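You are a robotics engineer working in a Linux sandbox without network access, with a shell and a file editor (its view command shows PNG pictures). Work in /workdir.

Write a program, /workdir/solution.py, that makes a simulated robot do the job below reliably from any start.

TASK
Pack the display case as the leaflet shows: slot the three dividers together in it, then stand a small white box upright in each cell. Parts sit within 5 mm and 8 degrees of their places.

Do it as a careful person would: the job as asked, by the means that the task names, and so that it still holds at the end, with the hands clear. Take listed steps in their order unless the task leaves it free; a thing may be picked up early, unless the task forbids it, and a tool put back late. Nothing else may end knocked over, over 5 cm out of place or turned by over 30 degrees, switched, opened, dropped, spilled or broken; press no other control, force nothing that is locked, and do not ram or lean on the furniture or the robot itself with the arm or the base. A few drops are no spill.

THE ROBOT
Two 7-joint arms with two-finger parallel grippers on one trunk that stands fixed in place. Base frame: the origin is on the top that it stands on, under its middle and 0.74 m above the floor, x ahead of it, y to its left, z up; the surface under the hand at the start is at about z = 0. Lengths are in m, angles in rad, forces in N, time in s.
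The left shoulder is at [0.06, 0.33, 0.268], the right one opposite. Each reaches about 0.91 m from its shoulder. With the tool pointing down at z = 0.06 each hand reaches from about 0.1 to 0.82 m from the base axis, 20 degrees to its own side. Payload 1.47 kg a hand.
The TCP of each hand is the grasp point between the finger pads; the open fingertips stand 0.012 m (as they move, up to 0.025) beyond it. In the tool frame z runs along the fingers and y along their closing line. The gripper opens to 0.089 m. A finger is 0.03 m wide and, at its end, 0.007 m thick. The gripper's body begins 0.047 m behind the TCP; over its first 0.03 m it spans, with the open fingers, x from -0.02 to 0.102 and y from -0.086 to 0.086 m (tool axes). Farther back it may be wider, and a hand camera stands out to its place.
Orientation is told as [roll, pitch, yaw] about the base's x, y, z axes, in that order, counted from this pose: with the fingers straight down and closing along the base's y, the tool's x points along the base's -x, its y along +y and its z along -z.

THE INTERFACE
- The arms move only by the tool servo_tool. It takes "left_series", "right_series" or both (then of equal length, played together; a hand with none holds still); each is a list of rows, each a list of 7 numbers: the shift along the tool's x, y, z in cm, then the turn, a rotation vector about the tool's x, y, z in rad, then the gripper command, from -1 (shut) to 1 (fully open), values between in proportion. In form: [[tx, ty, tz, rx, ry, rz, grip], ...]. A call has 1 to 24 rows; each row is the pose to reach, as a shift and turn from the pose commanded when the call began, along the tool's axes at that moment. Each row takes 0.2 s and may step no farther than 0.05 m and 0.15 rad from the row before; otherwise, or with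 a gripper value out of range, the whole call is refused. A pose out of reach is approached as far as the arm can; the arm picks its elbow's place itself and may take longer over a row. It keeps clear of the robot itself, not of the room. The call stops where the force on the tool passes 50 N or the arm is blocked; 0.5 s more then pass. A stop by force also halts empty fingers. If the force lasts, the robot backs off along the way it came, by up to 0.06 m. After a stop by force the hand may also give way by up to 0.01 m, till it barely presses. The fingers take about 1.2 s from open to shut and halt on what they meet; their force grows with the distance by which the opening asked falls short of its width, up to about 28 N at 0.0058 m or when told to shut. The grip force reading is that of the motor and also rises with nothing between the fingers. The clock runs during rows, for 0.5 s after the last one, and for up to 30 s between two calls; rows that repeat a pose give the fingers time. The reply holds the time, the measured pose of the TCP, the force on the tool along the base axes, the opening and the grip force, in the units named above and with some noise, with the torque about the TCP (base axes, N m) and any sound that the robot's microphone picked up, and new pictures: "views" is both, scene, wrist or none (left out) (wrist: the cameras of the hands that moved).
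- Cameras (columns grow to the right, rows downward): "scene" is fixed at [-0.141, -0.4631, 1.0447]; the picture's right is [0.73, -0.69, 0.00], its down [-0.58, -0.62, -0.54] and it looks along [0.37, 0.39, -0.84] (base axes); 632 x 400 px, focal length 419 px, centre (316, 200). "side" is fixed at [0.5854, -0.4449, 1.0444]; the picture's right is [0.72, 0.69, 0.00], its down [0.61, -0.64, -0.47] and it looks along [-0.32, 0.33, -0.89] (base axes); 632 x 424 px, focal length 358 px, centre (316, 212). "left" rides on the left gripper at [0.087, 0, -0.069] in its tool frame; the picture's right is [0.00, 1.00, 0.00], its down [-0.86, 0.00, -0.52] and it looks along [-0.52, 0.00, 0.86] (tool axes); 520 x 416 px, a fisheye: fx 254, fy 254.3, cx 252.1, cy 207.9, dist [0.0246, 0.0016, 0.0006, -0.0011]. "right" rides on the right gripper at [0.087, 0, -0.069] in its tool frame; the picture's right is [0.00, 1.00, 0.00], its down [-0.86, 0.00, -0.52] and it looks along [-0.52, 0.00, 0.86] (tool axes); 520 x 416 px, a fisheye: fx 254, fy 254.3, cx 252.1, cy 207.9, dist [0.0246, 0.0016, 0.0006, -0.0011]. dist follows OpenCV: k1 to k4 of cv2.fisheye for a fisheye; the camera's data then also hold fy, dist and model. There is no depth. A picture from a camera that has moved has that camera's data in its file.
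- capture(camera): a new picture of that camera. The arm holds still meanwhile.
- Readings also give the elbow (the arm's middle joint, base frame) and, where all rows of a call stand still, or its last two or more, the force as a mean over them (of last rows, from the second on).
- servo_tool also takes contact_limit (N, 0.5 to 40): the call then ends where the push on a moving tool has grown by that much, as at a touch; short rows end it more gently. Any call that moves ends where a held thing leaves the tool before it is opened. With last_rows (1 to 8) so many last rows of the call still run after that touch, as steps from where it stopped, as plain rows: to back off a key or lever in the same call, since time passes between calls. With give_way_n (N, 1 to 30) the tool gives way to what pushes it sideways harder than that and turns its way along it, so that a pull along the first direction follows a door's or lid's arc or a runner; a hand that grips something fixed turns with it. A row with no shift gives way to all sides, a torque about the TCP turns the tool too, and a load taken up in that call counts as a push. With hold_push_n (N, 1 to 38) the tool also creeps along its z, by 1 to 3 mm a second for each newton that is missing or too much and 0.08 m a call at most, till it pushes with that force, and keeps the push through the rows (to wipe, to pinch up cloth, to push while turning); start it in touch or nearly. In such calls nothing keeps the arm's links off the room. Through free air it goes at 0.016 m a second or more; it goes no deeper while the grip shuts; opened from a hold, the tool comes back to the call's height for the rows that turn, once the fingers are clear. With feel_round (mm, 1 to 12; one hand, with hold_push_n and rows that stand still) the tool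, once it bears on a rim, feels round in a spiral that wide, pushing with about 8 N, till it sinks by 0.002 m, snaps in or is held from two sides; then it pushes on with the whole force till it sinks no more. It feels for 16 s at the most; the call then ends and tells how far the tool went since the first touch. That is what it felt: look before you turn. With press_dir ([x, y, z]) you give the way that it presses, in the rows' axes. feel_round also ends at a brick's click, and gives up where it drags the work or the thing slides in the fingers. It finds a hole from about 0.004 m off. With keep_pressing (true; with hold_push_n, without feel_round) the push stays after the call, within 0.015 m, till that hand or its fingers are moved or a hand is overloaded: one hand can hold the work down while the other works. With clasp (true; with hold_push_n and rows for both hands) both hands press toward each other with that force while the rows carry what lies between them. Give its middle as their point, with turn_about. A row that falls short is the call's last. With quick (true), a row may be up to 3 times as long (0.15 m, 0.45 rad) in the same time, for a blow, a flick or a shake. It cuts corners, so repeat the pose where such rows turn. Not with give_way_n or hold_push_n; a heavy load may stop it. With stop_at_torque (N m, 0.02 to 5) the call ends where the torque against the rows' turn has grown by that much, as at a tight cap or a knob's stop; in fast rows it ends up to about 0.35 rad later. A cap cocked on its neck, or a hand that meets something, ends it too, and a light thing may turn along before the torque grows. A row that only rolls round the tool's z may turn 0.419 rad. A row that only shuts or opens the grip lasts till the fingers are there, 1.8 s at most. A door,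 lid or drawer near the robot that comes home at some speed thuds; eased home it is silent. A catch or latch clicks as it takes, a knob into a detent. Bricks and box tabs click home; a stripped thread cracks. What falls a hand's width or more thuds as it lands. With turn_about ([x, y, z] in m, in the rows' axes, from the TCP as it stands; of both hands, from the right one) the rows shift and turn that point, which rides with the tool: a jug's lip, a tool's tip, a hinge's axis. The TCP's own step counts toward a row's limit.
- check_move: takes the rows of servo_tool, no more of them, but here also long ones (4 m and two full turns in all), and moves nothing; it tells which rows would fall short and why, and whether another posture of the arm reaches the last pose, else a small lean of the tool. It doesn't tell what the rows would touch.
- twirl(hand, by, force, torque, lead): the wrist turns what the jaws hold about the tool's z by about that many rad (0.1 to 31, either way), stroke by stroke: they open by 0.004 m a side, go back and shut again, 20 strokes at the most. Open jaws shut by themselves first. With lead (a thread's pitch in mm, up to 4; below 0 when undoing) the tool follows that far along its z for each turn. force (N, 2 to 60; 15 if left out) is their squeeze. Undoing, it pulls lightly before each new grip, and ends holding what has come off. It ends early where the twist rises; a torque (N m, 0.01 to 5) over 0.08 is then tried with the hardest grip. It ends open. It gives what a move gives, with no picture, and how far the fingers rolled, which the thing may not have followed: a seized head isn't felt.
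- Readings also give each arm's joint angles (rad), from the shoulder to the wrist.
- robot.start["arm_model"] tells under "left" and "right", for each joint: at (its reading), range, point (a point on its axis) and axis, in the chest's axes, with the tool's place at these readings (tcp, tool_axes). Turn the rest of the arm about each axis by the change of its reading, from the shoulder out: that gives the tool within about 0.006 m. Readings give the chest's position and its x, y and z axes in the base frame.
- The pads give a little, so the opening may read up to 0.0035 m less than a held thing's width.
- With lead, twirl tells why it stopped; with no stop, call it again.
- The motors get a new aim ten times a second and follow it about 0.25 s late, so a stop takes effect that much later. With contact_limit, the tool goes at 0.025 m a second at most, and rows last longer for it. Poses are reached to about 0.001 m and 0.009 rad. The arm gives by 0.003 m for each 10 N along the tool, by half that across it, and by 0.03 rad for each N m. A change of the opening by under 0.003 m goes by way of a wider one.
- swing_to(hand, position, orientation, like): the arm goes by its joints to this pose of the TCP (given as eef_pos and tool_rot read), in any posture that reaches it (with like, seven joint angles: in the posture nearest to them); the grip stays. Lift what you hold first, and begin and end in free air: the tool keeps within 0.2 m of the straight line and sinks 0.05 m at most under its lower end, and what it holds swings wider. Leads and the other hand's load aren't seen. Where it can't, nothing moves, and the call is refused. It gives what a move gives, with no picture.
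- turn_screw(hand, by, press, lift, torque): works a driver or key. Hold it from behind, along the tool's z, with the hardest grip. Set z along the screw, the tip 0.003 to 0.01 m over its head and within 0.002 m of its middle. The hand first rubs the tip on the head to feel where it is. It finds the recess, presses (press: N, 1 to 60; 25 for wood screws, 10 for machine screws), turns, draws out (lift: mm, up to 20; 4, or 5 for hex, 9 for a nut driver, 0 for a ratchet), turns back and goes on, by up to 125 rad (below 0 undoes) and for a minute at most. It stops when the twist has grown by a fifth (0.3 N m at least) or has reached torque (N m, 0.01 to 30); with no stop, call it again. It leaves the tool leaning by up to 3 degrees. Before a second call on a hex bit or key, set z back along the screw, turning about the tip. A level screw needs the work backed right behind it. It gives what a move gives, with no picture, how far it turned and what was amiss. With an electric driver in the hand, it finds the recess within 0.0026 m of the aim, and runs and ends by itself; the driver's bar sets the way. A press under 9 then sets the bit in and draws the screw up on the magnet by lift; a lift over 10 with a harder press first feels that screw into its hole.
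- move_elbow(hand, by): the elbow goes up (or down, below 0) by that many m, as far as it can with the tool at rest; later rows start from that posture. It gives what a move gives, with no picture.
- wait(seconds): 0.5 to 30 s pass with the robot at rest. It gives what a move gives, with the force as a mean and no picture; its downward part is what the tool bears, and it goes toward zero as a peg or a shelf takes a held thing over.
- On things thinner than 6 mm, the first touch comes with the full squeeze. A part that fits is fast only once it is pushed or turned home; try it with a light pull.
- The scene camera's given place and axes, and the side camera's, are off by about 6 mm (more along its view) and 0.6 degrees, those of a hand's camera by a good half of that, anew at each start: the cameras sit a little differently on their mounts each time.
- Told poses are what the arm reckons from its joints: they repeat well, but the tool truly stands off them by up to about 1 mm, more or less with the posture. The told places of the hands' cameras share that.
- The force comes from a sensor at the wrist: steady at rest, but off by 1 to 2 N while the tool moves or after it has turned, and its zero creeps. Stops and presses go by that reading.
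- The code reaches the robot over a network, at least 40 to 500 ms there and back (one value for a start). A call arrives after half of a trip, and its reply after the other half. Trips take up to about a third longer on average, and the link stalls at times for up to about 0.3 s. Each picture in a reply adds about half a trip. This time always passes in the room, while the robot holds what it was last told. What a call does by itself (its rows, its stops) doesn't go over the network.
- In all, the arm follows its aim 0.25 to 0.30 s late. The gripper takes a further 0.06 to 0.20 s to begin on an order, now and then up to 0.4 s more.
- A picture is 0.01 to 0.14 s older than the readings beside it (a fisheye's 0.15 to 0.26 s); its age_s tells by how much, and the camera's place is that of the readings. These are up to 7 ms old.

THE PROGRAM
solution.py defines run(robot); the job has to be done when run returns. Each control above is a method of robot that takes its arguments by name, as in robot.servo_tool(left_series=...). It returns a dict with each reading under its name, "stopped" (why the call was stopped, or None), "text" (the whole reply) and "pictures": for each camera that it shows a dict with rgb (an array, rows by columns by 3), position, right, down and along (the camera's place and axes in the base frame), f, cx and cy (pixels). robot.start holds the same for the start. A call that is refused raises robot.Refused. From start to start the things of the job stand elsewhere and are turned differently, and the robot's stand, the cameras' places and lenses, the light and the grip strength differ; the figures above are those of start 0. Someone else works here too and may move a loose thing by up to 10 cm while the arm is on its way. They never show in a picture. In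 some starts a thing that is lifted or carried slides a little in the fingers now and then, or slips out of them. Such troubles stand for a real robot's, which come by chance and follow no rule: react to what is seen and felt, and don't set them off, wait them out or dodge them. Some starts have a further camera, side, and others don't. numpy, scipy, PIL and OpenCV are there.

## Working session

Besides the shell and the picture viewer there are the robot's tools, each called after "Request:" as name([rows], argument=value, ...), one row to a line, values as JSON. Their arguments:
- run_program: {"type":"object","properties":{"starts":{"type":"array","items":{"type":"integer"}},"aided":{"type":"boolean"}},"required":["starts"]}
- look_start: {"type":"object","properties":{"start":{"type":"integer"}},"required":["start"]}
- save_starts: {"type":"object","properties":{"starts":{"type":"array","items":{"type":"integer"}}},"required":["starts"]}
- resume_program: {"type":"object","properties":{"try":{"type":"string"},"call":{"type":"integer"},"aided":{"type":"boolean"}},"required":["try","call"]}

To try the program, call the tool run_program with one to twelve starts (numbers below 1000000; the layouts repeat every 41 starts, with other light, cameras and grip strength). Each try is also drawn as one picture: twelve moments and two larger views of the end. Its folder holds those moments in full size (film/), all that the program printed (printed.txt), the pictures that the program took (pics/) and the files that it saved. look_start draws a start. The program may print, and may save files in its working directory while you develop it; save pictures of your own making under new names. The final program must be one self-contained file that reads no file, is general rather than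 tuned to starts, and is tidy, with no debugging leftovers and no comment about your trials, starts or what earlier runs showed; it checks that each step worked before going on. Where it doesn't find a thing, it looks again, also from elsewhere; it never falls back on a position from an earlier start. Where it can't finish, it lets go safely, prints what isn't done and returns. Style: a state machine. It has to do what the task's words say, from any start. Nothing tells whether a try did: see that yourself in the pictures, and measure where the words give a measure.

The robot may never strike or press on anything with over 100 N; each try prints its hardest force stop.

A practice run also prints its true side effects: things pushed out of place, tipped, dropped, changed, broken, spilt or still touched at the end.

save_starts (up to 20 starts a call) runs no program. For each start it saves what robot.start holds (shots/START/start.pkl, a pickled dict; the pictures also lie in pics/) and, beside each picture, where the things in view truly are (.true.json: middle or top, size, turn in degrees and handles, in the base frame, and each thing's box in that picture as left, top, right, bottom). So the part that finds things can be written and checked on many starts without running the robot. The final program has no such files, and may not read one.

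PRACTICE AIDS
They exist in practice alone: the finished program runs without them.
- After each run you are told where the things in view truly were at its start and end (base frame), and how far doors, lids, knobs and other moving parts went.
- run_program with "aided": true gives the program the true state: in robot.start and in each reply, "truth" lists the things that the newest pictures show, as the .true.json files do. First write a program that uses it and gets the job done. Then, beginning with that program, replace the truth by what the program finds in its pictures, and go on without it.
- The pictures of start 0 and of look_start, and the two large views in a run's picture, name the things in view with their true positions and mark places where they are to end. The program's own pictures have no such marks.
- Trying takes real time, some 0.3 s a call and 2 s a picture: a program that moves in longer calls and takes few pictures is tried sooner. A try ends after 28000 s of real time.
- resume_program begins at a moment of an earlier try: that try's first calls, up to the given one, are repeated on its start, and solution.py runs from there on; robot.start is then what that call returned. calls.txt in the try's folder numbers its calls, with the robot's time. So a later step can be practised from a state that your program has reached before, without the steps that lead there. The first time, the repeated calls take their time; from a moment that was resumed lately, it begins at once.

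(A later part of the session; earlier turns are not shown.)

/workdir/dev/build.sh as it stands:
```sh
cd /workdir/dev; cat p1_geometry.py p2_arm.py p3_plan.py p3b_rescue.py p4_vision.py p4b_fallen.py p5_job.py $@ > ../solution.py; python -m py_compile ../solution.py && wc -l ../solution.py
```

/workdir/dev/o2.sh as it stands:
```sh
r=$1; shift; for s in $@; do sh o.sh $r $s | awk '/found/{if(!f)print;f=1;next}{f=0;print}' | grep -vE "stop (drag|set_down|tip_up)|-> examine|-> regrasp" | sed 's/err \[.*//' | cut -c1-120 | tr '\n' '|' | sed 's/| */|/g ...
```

Request:
run_program(starts=[171,172,173,174,175,176,177,178,179,180,181,182])

```text
start 171: the program ran to its end; ended at 880 s after 487 calls; force stops 0; side effects: none; picture: runs/046_start171/film.png
truly, at the start (base frame, m): short divider middle [0.121, 0.025, 0.052], turned -82.0 degrees; long divider middle [0.183, 0.034, 0.052], turned -82.0 degrees; long divider middle [0.244, 0.043, 0.052], turned -82.0 degrees; small white box middle [0.133, -0.47, 0.058], turned 157.0 degrees; small white box middle [0.124, -0.635, 0.058], turned 176.0 degrees; small white box middle [0.31, -0.548, 0.058], turned 172.0 degrees; small white box middle [0.505, -0.549, 0.058], turned 56.0 degrees; small white box middle [0.451, -0.379, 0.058], turned 82.0 degrees; small white box middle [0.37, -0.643, 0.058], turned 169.0 degrees; leaflet middle [0.629, -0.232, 0.133], turned -88.0 degrees; divider stand middle [0.183, 0.034, 0.015], turned -82.0 degrees; display case middle [0.285, -0.25, 0.04], turned -90.0 degrees; masking tape middle [0.62, 0.32, 0.013], turned -90.0 degrees
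truly, at the end (base frame, m): short divider middle [0.286, -0.25, 0.047], turned 0.0 degrees; long divider middle [0.314, -0.25, 0.047], turned -90.0 degrees; long divider middle [0.257, -0.25, 0.047], turned -90.0 degrees; small white box middle [0.228, -0.311, 0.061], turned -90.0 degrees; small white box middle [0.285, -0.189, 0.061], turned -89.0 degrees; small white box middle [0.228, -0.189, 0.061], turned -90.0 degrees; small white box middle [0.344, -0.31, 0.061], turned 90.0 degrees; small white box middle [0.342, -0.189, 0.061], turned -90.0 degrees; small white box middle [0.286, -0.31, 0.061], turned 91.0 degrees
The case is packed.

start 172: the program ran to its end; ended at 1027 s after 670 calls; force stops 0; side effects: none; picture: runs/046_start172/film.png
truly, at the start (base frame, m): short divider middle [0.273, 0.572, 0.052], turned -88.0 degrees; long divider middle [0.335, 0.574, 0.052], turned -88.0 degrees; long divider middle [0.397, 0.577, 0.052], turned -88.0 degrees; small white box middle [0.444, 0.197, 0.058], turned 100.0 degrees; small white box middle [0.16, -0.197, 0.058], turned 41.0 degrees; small white box middle [0.333, 0.011, 0.058], turned -95.0 degrees; small white box middle [0.162, -0.018, 0.058], turned -121.0 degrees; small white box middle [0.437, 0.068, 0.058], turned 178.0 degrees; small white box middle [0.624, -0.12, 0.058], turned 8.0 degrees; divider stand middle [0.335, 0.574, 0.015], turned -88.0 degrees; leaflet middle [0.623, 0.237, 0.133], turned -88.0 degrees; display case middle [0.285, 0.25, 0.04], turned -90.0 degrees
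truly, at the end (base frame, m): short divider middle [0.285, 0.25, 0.047], turned -180.0 degrees; long divider middle [0.314, 0.249, 0.047], turned -90.0 degrees; long divider middle [0.257, 0.249, 0.047], turned 90.0 degrees; small white box middle [0.228, 0.311, 0.061], turned 90.0 degrees; small white box middle [0.285, 0.311, 0.061], turned 91.0 degrees; small white box middle [0.342, 0.19, 0.061], turned -90.0 degrees; small white box middle [0.343, 0.311, 0.061], turned -90.0 degrees; small white box middle [0.227, 0.19, 0.061], turned -90.0 degrees; small white box middle [0.285, 0.19, 0.061], turned 90.0 degrees
Setback: the near long divider does not go in
Setback: the box is not in the fingers, which stand 39 mm apart
Setback: the box is not in the fingers, which stand 0 mm apart
The case is packed.

start 173: the program ran to its end; ended at 1158 s after 640 calls; force stops 0; side effects: none; picture: runs/046_start173/film.png
truly, at the start (base frame, m): short divider middle [0.37, 0.492, 0.052], turned -77.0 degrees; long divider middle [0.43, 0.506, 0.052], turned -77.0 degrees; long divider middle [0.49, 0.52, 0.052], turned -77.0 degrees; small white box middle [0.135, -0.07, 0.058], turned 162.0 degrees; small white box middle [0.075, -0.192, 0.058], turned -89.0 degrees; small white box middle [0.282, -0.104, 0.058], turned -96.0 degrees; small white box middle [0.213, -0.278, 0.058], turned 91.0 degrees; small white box middle [0.429, -0.096, 0.058], turned 9.0 degrees; small white box middle [0.47, -0.245, 0.058], turned 70.0 degrees; leaflet middle [0.607, 0.17, 0.133], turned -91.0 degrees; display case middle [0.285, 0.15, 0.04], turned -90.0 degrees; divider stand middle [0.43, 0.506, 0.015], turned -77.0 degrees
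truly, at the end (base frame, m): short divider middle [0.285, 0.15, 0.047], turned 0.0 degrees; long divider middle [0.313, 0.15, 0.047], turned -90.0 degrees; long divider middle [0.256, 0.15, 0.047], turned -90.0 degrees; small white box middle [0.228, 0.209, 0.061], turned -90.0 degrees; small white box middle [0.285, 0.089, 0.061], turned -90.0 degrees; small white box middle [0.343, 0.091, 0.061], turned -90.0 degrees; small white box middle [0.286, 0.211, 0.061], turned -90.0 degrees; small white box middle [0.342, 0.211, 0.061], turned 90.0 degrees; small white box middle [0.229, 0.09, 0.061], turned 90.0 degrees
Setback: the box is not in the fingers, which stand 0 mm apart
Setback: the box is not in the fingers, which stand 0 mm apart
The case is packed.

start 174: the program ran to its end; ended at 942 s after 589 calls; force stops 0; side effects: none; picture: runs/046_start174/film.png
truly, at the start (base frame, m): short divider middle [0.32, 0.506, 0.052], turned -119.0 degrees; long divider middle [0.374, 0.476, 0.052], turned -119.0 degrees; long divider middle [0.428, 0.445, 0.052], turned -119.0 degrees; small white box middle [0.475, -0.106, 0.058], turned -25.0 degrees; small white box middle [0.279, -0.058, 0.058], turned -141.0 degrees; small white box middle [0.466, 0.087, 0.058], turned -97.0 degrees; small white box middle [0.307, -0.294, 0.058], turned -13.0 degrees; small white box middle [0.067, -0.153, 0.058], turned 78.0 degrees; small white box middle [0.489, -0.293, 0.058], turned 119.0 degrees; leaflet middle [0.616, 0.19, 0.133], turned -88.0 degrees; display case middle [0.285, 0.15, 0.04], turned -90.0 degrees; divider stand middle [0.374, 0.476, 0.015], turned -119.0 degrees
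truly, at the end (base frame, m): short divider middle [0.286, 0.15, 0.047], turned 180.0 degrees; long divider middle [0.314, 0.15, 0.047], turned 90.0 degrees; long divider middle [0.257, 0.15, 0.047], turned 90.0 degrees; small white box middle [0.286, 0.212, 0.061], turned 90.0 degrees; small white box middle [0.229, 0.09, 0.061], turned -90.0 degrees; small white box middle [0.343, 0.211, 0.061], turned -90.0 degrees; small white box middle [0.228, 0.213, 0.061], turned 90.0 degrees; small white box middle [0.285, 0.091, 0.061], turned 90.0 degrees; small white box middle [0.343, 0.09, 0.061], turned -90.0 degrees
Setback: the box is not in the fingers, which stand 0 mm apart
Setback: the box is not in the fingers, which stand 0 mm apart
The case is packed.

start 175: the program ran to its end; ended at 741 s after 517 calls; force stops 0; side effects: none; picture: runs/046_start175/film.png
truly, at the start (base frame, m): short divider middle [0.34, 0.589, 0.052], turned -80.0 degrees; long divider middle [0.401, 0.6, 0.052], turned -80.0 degrees; long divider middle [0.462, 0.611, 0.052], turned -80.0 degrees; small white box middle [0.246, -0.014, 0.058], turned -98.0 degrees; small white box middle [0.137, -0.031, 0.058], turned 106.0 degrees; small white box middle [0.344, -0.014, 0.058], turned -101.0 degrees; small white box middle [0.52, -0.009, 0.058], turned -76.0 degrees; small white box middle [0.099, -0.173, 0.058], turned 29.0 degrees; small white box middle [0.467, -0.214, 0.058], turned -152.0 degrees; divider stand middle [0.401, 0.6, 0.015], turned -80.0 degrees; leaflet middle [0.627, 0.288, 0.133], turned -87.0 degrees; display case middle [0.285, 0.25, 0.04], turned -90.0 degrees
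truly, at the end (base frame, m): short divider middle [0.286, 0.25, 0.047], turned -180.0 degrees; long divider middle [0.314, 0.251, 0.047], turned -90.0 degrees; long divider middle [0.257, 0.25, 0.047], turned 90.0 degrees; small white box middle [0.285, 0.19, 0.061], turned -90.0 degrees; small white box middle [0.343, 0.313, 0.061], turned 90.0 degrees; small white box middle [0.228, 0.189, 0.061], turned -90.0 degrees; small white box middle [0.287, 0.313, 0.061], turned -90.0 degrees; small white box middle [0.229, 0.311, 0.061], turned 90.0 degrees; small white box middle [0.342, 0.19, 0.061], turned -90.0 degrees
The case is packed.

start 176: the program ran to its end; ended at 755 s after 509 calls; force stops 0; side effects: none; picture: runs/046_start176/film.png
truly, at the start (base frame, m): short divider middle [0.171, 0.501, 0.052], turned -58.0 degrees; long divider middle [0.223, 0.534, 0.052], turned -58.0 degrees; long divider middle [0.276, 0.567, 0.052], turned -58.0 degrees; small white box middle [0.194, -0.015, 0.058], turned -122.0 degrees; small white box middle [0.057, -0.19, 0.058], turned 99.0 degrees; small white box middle [0.441, 0.128, 0.058], turned -118.0 degrees; small white box middle [0.312, -0.271, 0.058], turned -75.0 degrees; small white box middle [0.449, -0.04, 0.058], turned 165.0 degrees; small white box middle [0.448, -0.184, 0.058], turned -88.0 degrees; display case middle [0.285, 0.25, 0.04], turned -90.0 degrees; leaflet middle [0.612, 0.281, 0.133], turned -91.0 degrees; marker pen middle [0.62, -0.32, 0.009], turned -25.0 degrees; divider stand middle [0.223, 0.534, 0.015], turned -58.0 degrees
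truly, at the end (base frame, m): short divider middle [0.285, 0.25, 0.047], turned -180.0 degrees; long divider middle [0.314, 0.25, 0.047], turned -90.0 degrees; long divider middle [0.257, 0.25, 0.047], turned -90.0 degrees; small white box middle [0.227, 0.312, 0.061], turned -90.0 degrees; small white box middle [0.285, 0.188, 0.061], turned 90.0 degrees; small white box middle [0.343, 0.312, 0.061], turned -90.0 degrees; small white box middle [0.228, 0.189, 0.061], turned 90.0 degrees; small white box middle [0.285, 0.312, 0.061], turned -91.0 degrees; small white box middle [0.342, 0.19, 0.061], turned 90.0 degrees
The case is packed.

start 177: the program ran to its end; ended at 861 s after 485 calls; force stops 0; side effects: none; picture: runs/046_start177/film.png
truly, at the start (base frame, m): short divider middle [0.178, 0.255, 0.052], turned -98.0 degrees; long divider middle [0.24, 0.247, 0.052], turned -98.0 degrees; long divider middle [0.301, 0.238, 0.052], turned -98.0 degrees; small white box middle [0.092, -0.148, 0.058], turned -55.0 degrees; small white box middle [0.116, -0.524, 0.058], turned 153.0 degrees; small white box middle [0.409, -0.377, 0.058], turned 84.0 degrees; small white box middle [0.211, -0.412, 0.058], turned 16.0 degrees; small white box middle [0.281, -0.288, 0.058], turned -170.0 degrees; small white box middle [0.394, -0.563, 0.058], turned 40.0 degrees; leaflet middle [0.534, -0.063, 0.133], turned -89.0 degrees; display case middle [0.285, -0.05, 0.04], turned -90.0 degrees; divider stand middle [0.24, 0.247, 0.015], turned -98.0 degrees
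truly, at the end (base frame, m): short divider middle [0.287, -0.05, 0.047], turned 0.0 degrees; long divider middle [0.258, -0.05, 0.047], turned -90.0 degrees; long divider middle [0.315, -0.05, 0.047], turned -90.0 degrees; small white box middle [0.343, 0.011, 0.061], turned -90.0 degrees; small white box middle [0.287, 0.012, 0.061], turned -91.0 degrees; small white box middle [0.343, -0.11, 0.061], turned -90.0 degrees; small white box middle [0.285, -0.111, 0.061], turned 90.0 degrees; small white box middle [0.229, -0.11, 0.061], turned -90.0 degrees; small white box middle [0.229, 0.012, 0.061], turned -90.0 degrees
The case is packed.

start 178: the program ran to its end; ended at 968 s after 498 calls; force stops 0; side effects: none; picture: runs/046_start178/film.png
truly, at the start (base frame, m): short divider middle [0.197, 0.463, 0.052], turned -117.0 degrees; long divider middle [0.252, 0.435, 0.052], turned -117.0 degrees; long divider middle [0.307, 0.406, 0.052], turned -117.0 degrees; small white box middle [0.11, -0.121, 0.058], turned 77.0 degrees; small white box middle [0.255, -0.374, 0.058], turned -99.0 degrees; small white box middle [0.3, -0.161, 0.058], turned 45.0 degrees; small white box middle [0.349, -0.309, 0.058], turned 75.0 degrees; small white box middle [0.441, -0.103, 0.058], turned -94.0 degrees; small white box middle [0.449, -0.308, 0.058], turned 96.0 degrees; display case middle [0.285, 0.1, 0.04], turned -90.0 degrees; leaflet middle [0.616, 0.156, 0.133], turned -86.0 degrees; divider stand middle [0.252, 0.435, 0.015], turned -117.0 degrees
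truly, at the end (base frame, m): short divider middle [0.286, 0.1, 0.047], turned -180.0 degrees; long divider middle [0.257, 0.101, 0.047], turned 90.0 degrees; long divider middle [0.314, 0.1, 0.047], turned 90.0 degrees; small white box middle [0.227, 0.039, 0.061], turned 90.0 degrees; small white box middle [0.286, 0.039, 0.061], turned -90.0 degrees; small white box middle [0.228, 0.161, 0.061], turned 90.0 degrees; small white box middle [0.286, 0.16, 0.061], turned -90.0 degrees; small white box middle [0.342, 0.162, 0.061], turned -90.0 degrees; small white box middle [0.344, 0.039, 0.061], turned -89.0 degrees
The case is packed.

start 179: the program ran to its end; ended at 790 s after 503 calls; force stops 0; side effects: none; picture: runs/046_start179/film.png
truly, at the start (base frame, m): short divider middle [0.281, 0.119, 0.052], turned -112.0 degrees; long divider middle [0.338, 0.096, 0.052], turned -112.0 degrees; long divider middle [0.395, 0.072, 0.052], turned -112.0 degrees; small white box middle [0.457, -0.463, 0.058], turned 178.0 degrees; small white box middle [0.065, -0.48, 0.058], turned -49.0 degrees; small white box middle [0.233, -0.455, 0.058], turned -12.0 degrees; small white box middle [0.328, -0.676, 0.058], turned -75.0 degrees; small white box middle [0.436, -0.554, 0.058], turned 16.0 degrees; small white box middle [0.112, -0.694, 0.058], turned -141.0 degrees; leaflet middle [0.592, -0.191, 0.133], turned -90.0 degrees; divider stand middle [0.338, 0.096, 0.015], turned -112.0 degrees
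truly, at the end (base frame, m): short divider middle [0.285, -0.25, 0.047], turned -180.0 degrees; long divider middle [0.314, -0.25, 0.047], turned -90.0 degrees; long divider middle [0.256, -0.25, 0.047], turned -90.0 degrees; small white box middle [0.228, -0.187, 0.061], turned -90.0 degrees; small white box middle [0.228, -0.311, 0.061], turned 90.0 degrees; small white box middle [0.282, -0.31, 0.061], turned -90.0 degrees; small white box middle [0.285, -0.19, 0.061], turned 90.0 degrees; small white box middle [0.342, -0.31, 0.061], turned 90.0 degrees; small white box middle [0.342, -0.188, 0.061], turned 90.0 degrees
Setback: the short divider is not in the fingers, which stand 0 mm apart
The case is packed.

start 180: the program ran to its end; ended at 791 s after 529 calls; force stops 0; side effects: none; picture: runs/046_start180/film.png
truly, at the start (base frame, m): short divider middle [0.245, 0.557, 0.052], turned -86.0 degrees; long divider middle [0.307, 0.561, 0.052], turned -86.0 degrees; long divider middle [0.369, 0.564, 0.052], turned -86.0 degrees; small white box middle [0.15, -0.134, 0.058], turned -94.0 degrees; small white box middle [0.283, -0.187, 0.058], turned -119.0 degrees; small white box middle [0.45, 0.292, 0.058], turned -104.0 degrees; small white box middle [0.297, -0.034, 0.058], turned -174.0 degrees; small white box middle [0.423, -0.109, 0.058], turned -92.0 degrees; small white box middle [0.525, -0.101, 0.058], turned -103.0 degrees; display case middle [0.285, 0.25, 0.04], turned -90.0 degrees; leaflet middle [0.633, 0.224, 0.133], turned -90.0 degrees; divider stand middle [0.307, 0.561, 0.015], turned -86.0 degrees
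truly, at the end (base frame, m): short divider middle [0.286, 0.251, 0.047], turned 180.0 degrees; long divider middle [0.314, 0.25, 0.047], turned -90.0 degrees; long divider middle [0.257, 0.251, 0.047], turned 90.0 degrees; small white box middle [0.228, 0.311, 0.061], turned -90.0 degrees; small white box middle [0.285, 0.312, 0.061], turned -90.0 degrees; small white box middle [0.343, 0.311, 0.061], turned -90.0 degrees; small white box middle [0.285, 0.189, 0.061], turned -90.0 degrees; small white box middle [0.228, 0.19, 0.061], turned -90.0 degrees; small white box middle [0.343, 0.19, 0.061], turned -90.0 degrees
The case is packed.

start 181: the program ran to its end; ended at 1117 s after 626 calls; force stops 0; side effects: none; picture: runs/046_start181/film.png
truly, at the start (base frame, m): short divider middle [0.195, 0.565, 0.052], turned -68.0 degrees; long divider middle [0.252, 0.588, 0.052], turned -68.0 degrees; long divider middle [0.31, 0.611, 0.052], turned -68.0 degrees; small white box middle [0.134, -0.034, 0.058], turned -128.0 degrees; small white box middle [0.152, -0.206, 0.058], turned 104.0 degrees; small white box middle [0.255, -0.004, 0.058], turned -81.0 degrees; small white box middle [0.28, -0.171, 0.058], turned -61.0 degrees; small white box middle [0.419, -0.145, 0.058], turned 22.0 degrees; small white box middle [0.416, -0.289, 0.058], turned 15.0 degrees; leaflet middle [0.55, 0.183, 0.133], turned -99.0 degrees; display case middle [0.285, 0.25, 0.04], turned -90.0 degrees; divider stand middle [0.252, 0.588, 0.015], turned -68.0 degrees; marker pen middle [0.62, -0.32, 0.009], turned -25.0 degrees
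truly, at the end (base frame, m): short divider middle [0.287, 0.251, 0.047], turned -180.0 degrees; long divider middle [0.315, 0.251, 0.047], turned -91.0 degrees; long divider middle [0.258, 0.251, 0.047], turned 90.0 degrees; small white box middle [0.342, 0.312, 0.061], turned -90.0 degrees; small white box middle [0.228, 0.312, 0.061], turned -90.0 degrees; small white box middle [0.228, 0.188, 0.061], turned -90.0 degrees; small white box middle [0.288, 0.312, 0.061], turned -91.0 degrees; small white box middle [0.343, 0.19, 0.061], turned 90.0 degrees; small white box middle [0.286, 0.19, 0.061], turned -90.0 degrees
Setback: the box is not in the fingers, which stand 0 mm apart
The case is packed.

start 182: the program ran to its end; ended at 791 s after 470 calls; force stops 0; side effects: none; picture: runs/046_start182/film.png
truly, at the start (base frame, m): short divider middle [0.155, 0.122, 0.052], turned -127.0 degrees; long divider middle [0.205, 0.085, 0.052], turned -127.0 degrees; long divider middle [0.254, 0.048, 0.052], turned -127.0 degrees; small white box middle [0.07, -0.553, 0.058], turned -54.0 degrees; small white box middle [0.305, -0.639, 0.058], turned -97.0 degrees; small white box middle [0.31, -0.482, 0.058], turned -39.0 degrees; small white box middle [0.445, -0.626, 0.058], turned -6.0 degrees; small white box middle [0.454, -0.495, 0.058], turned -59.0 degrees; small white box middle [0.431, -0.722, 0.058], turned -172.0 degrees; leaflet middle [0.613, -0.119, 0.133], turned -96.0 degrees; display case middle [0.285, -0.25, 0.04], turned -90.0 degrees; divider stand middle [0.205, 0.085, 0.015], turned -127.0 degrees
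truly, at the end (base frame, m): short divider middle [0.286, -0.249, 0.047], turned -180.0 degrees; long divider middle [0.314, -0.25, 0.047], turned -90.0 degrees; long divider middle [0.257, -0.249, 0.047], turned -90.0 degrees; small white box middle [0.287, -0.311, 0.061], turned 91.0 degrees; small white box middle [0.285, -0.189, 0.061], turned 91.0 degrees; small white box middle [0.227, -0.189, 0.061], turned 90.0 degrees; small white box middle [0.342, -0.311, 0.061], turned -90.0 degrees; small white box middle [0.342, -0.189, 0.061], turned 90.0 degrees; small white box middle [0.228, -0.312, 0.061], turned 90.0 degrees
The case is packed.
```

```bash
cd /workdir; cp solution.py dev/bak10/solution_046.py; python - <<'E'
import cv2,numpy as np
ims=[]
for s in range(171,183):
    im=cv2.imread(f'/workdir/runs/046_start{s}/film.png')
    import glob
    f=sorted(glob.glob(f'/workdir/runs/046_start{s}/film/*.png'))[-1]
    a=cv2.imread(f);a=cv2.resize(a,(474,300));cv2.putText(a,str(s),(5,18),0,.6,(0,255,255),2);ims.append(a)
cv2.imwrite('/workdir/v/end046.png',np.vstack([np.hstack(ims[k:k+4]) for k in range(0,12,4)]))
E
cat dev/exp13.py dev/exp5.py; cat dev/o3.sh dev/o4.sh
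```

```text
# forced drops, to practise the rescue
_bring=Job.bring
def drop(J,rng,lo=.03,hi=1):
    a=J.arm;end=lifted(J.part,J.transfer.goal)@a.hold.grasp
    path=next(filter(a.can_follow,J.routes(a,a.aim,end,a.hold)))
    k=int(rng.uniform(lo,hi)**.6*len(path));first=max(0,k-8)
    if first: a.move(*path[:first],step=.048)
    rest=(path[first:]+[path[-1]]*6)[:k-first+8];rows=a.rows(rest)
    for r in rows[a.name+'_series'][max(0,k-first-1):]: r[6]=1 if J.part.kind=='box' else -.5
    a.note(J.robot.servo_tool(**rows),rest[-1]);say('DROP',J.part.kind,k,'of',len(path),path[k][:2,3]*1e3);a.set_opening(0);J.check_grip()
def bring(J):
    if not hasattr(J,'rng'):
        J.rng=np.random.default_rng(int(J.robot.start['pictures']['scene']['rgb'].sum())+SEED);J.todo=DROPS(J.rng)
    n=sum(p.part is not None for p in J.places)
    if not J.todo and n>J.lastn and STOP: raise Done('ok')
    if J.todo and n>=J.todo[0]: J.lastn=n;J.todo.pop(0);drop(J,J.rng)
    return _bring(J)
Job.bring=bring;CUR['names'][bring]='bring'
SEED=1;STOP=True;CUR["limit"]=2600;MOST_SETBACKS=22;MOST_RESCUES=20
DROPS=lambda r:[0,0,1,1,2,2,2]

# forced drops, to practise the rescue
_bring=Job.bring
def drop(J,rng,lo=.03,hi=1):
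    a=J.arm;end=lifted(J.part,J.transfer.goal)@a.hold.grasp
    path=next(filter(a.can_follow,J.routes(a,a.aim,end,a.hold)))
    k=int(rng.uniform(lo,hi)**1.5*len(path));first=max(0,k-8)
    if first: a.move(*path[:first],step=.048)
    rest=(path[first:]+[path[-1]]*6)[:k-first+8];rows=a.rows(rest)
    for r in rows[a.name+'_series'][max(0,k-first-1):]: r[6]=1 if J.part.kind=='box' else -.5
    a.note(J.robot.servo_tool(**rows),rest[-1]);say('DROP',J.part.kind,k,'of',len(path),path[k][:2,3]*1e3);a.set_opening(0);J.check_grip()
def bring(J):
    if not hasattr(J,'rng'):
        J.rng=np.random.default_rng(int(J.robot.start['pictures']['scene']['rgb'].sum())+SEED);J.todo=DROPS(J.rng)
    n=sum(p.part is not None for p in J.places)
    if not J.todo and n>J.lastn and STOP: raise Done('ok')
    if J.todo and n>=J.todo[0]: J.lastn=n;J.todo.pop(0);drop(J,J.rng)
    return _bring(J)
Job.bring=bring;CUR['names'][bring]='bring'
SEED=0;STOP=True;CUR['limit']=2100;MOST_SETBACKS=8
DROPS=lambda r:[int(r.integers(0,3)),3] if r.random()<.6 else [3,4]
sh o2.sh "$@" | sed 's/|[0-9]* #/|#/g;s/|check:[^|]*//g;s/choose the \([a-z ]*\) cost[^|]*/\1/g;s/ err None//g'
sh o3.sh "$@" | sed 's/|stop [a-z_]* row [0-9]* ([a-z ]*): the held[^|]*/|SLIP/g;s/|stop [^|]*//g;s/found [a-z]* divider/fd/g;s/ suits [A-Za-z]*//g;s/|#[0-9]* seize [a-z]* -> [a-z_]*//g;s/rescue //g;s/>>> Setback: the [a-z ]* is not in the fingers, which stand/NIF/g;s/ mm apart//g;s/|#[0-9]* regrasp [a-z]* -> show//g;s/|HEARD thud//g;s/DROP[^|]*/DROP/g;s/ divider//g;s/ first / f/g;s/ cost / c/g;s/ slant / s/g;s/|corrected[^|]*//g;s/PUSHED[^|]*/PUSHED/g'
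```

View /workdir/v/end046.png

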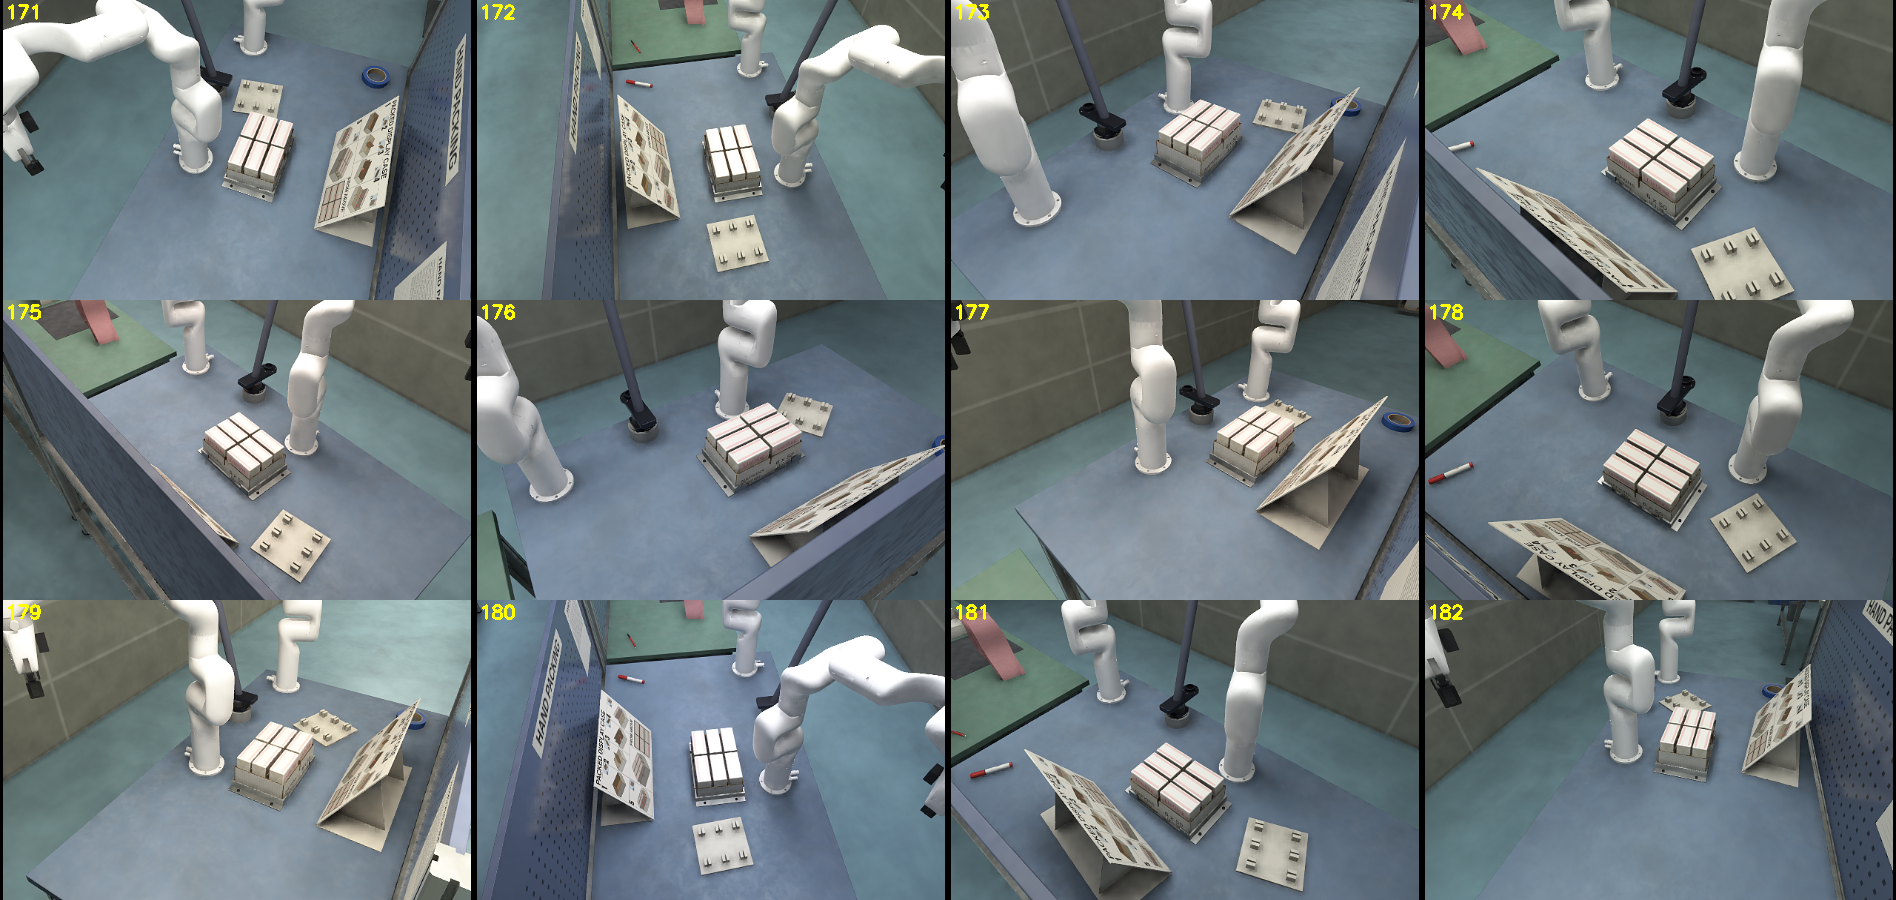

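```bash
cd /workdir/dev; sed -i 's/^SEED=1;/SEED=2;/; s/rng.uniform(lo,hi)\*\*.6/rng.uniform(lo,hi)**.9/; s/CUR\["limit"\]=2600/CUR["limit"]=2200/' exp13.py; sh build.sh spy.py exp13.py
```

```text
2662 ../solution.py
```

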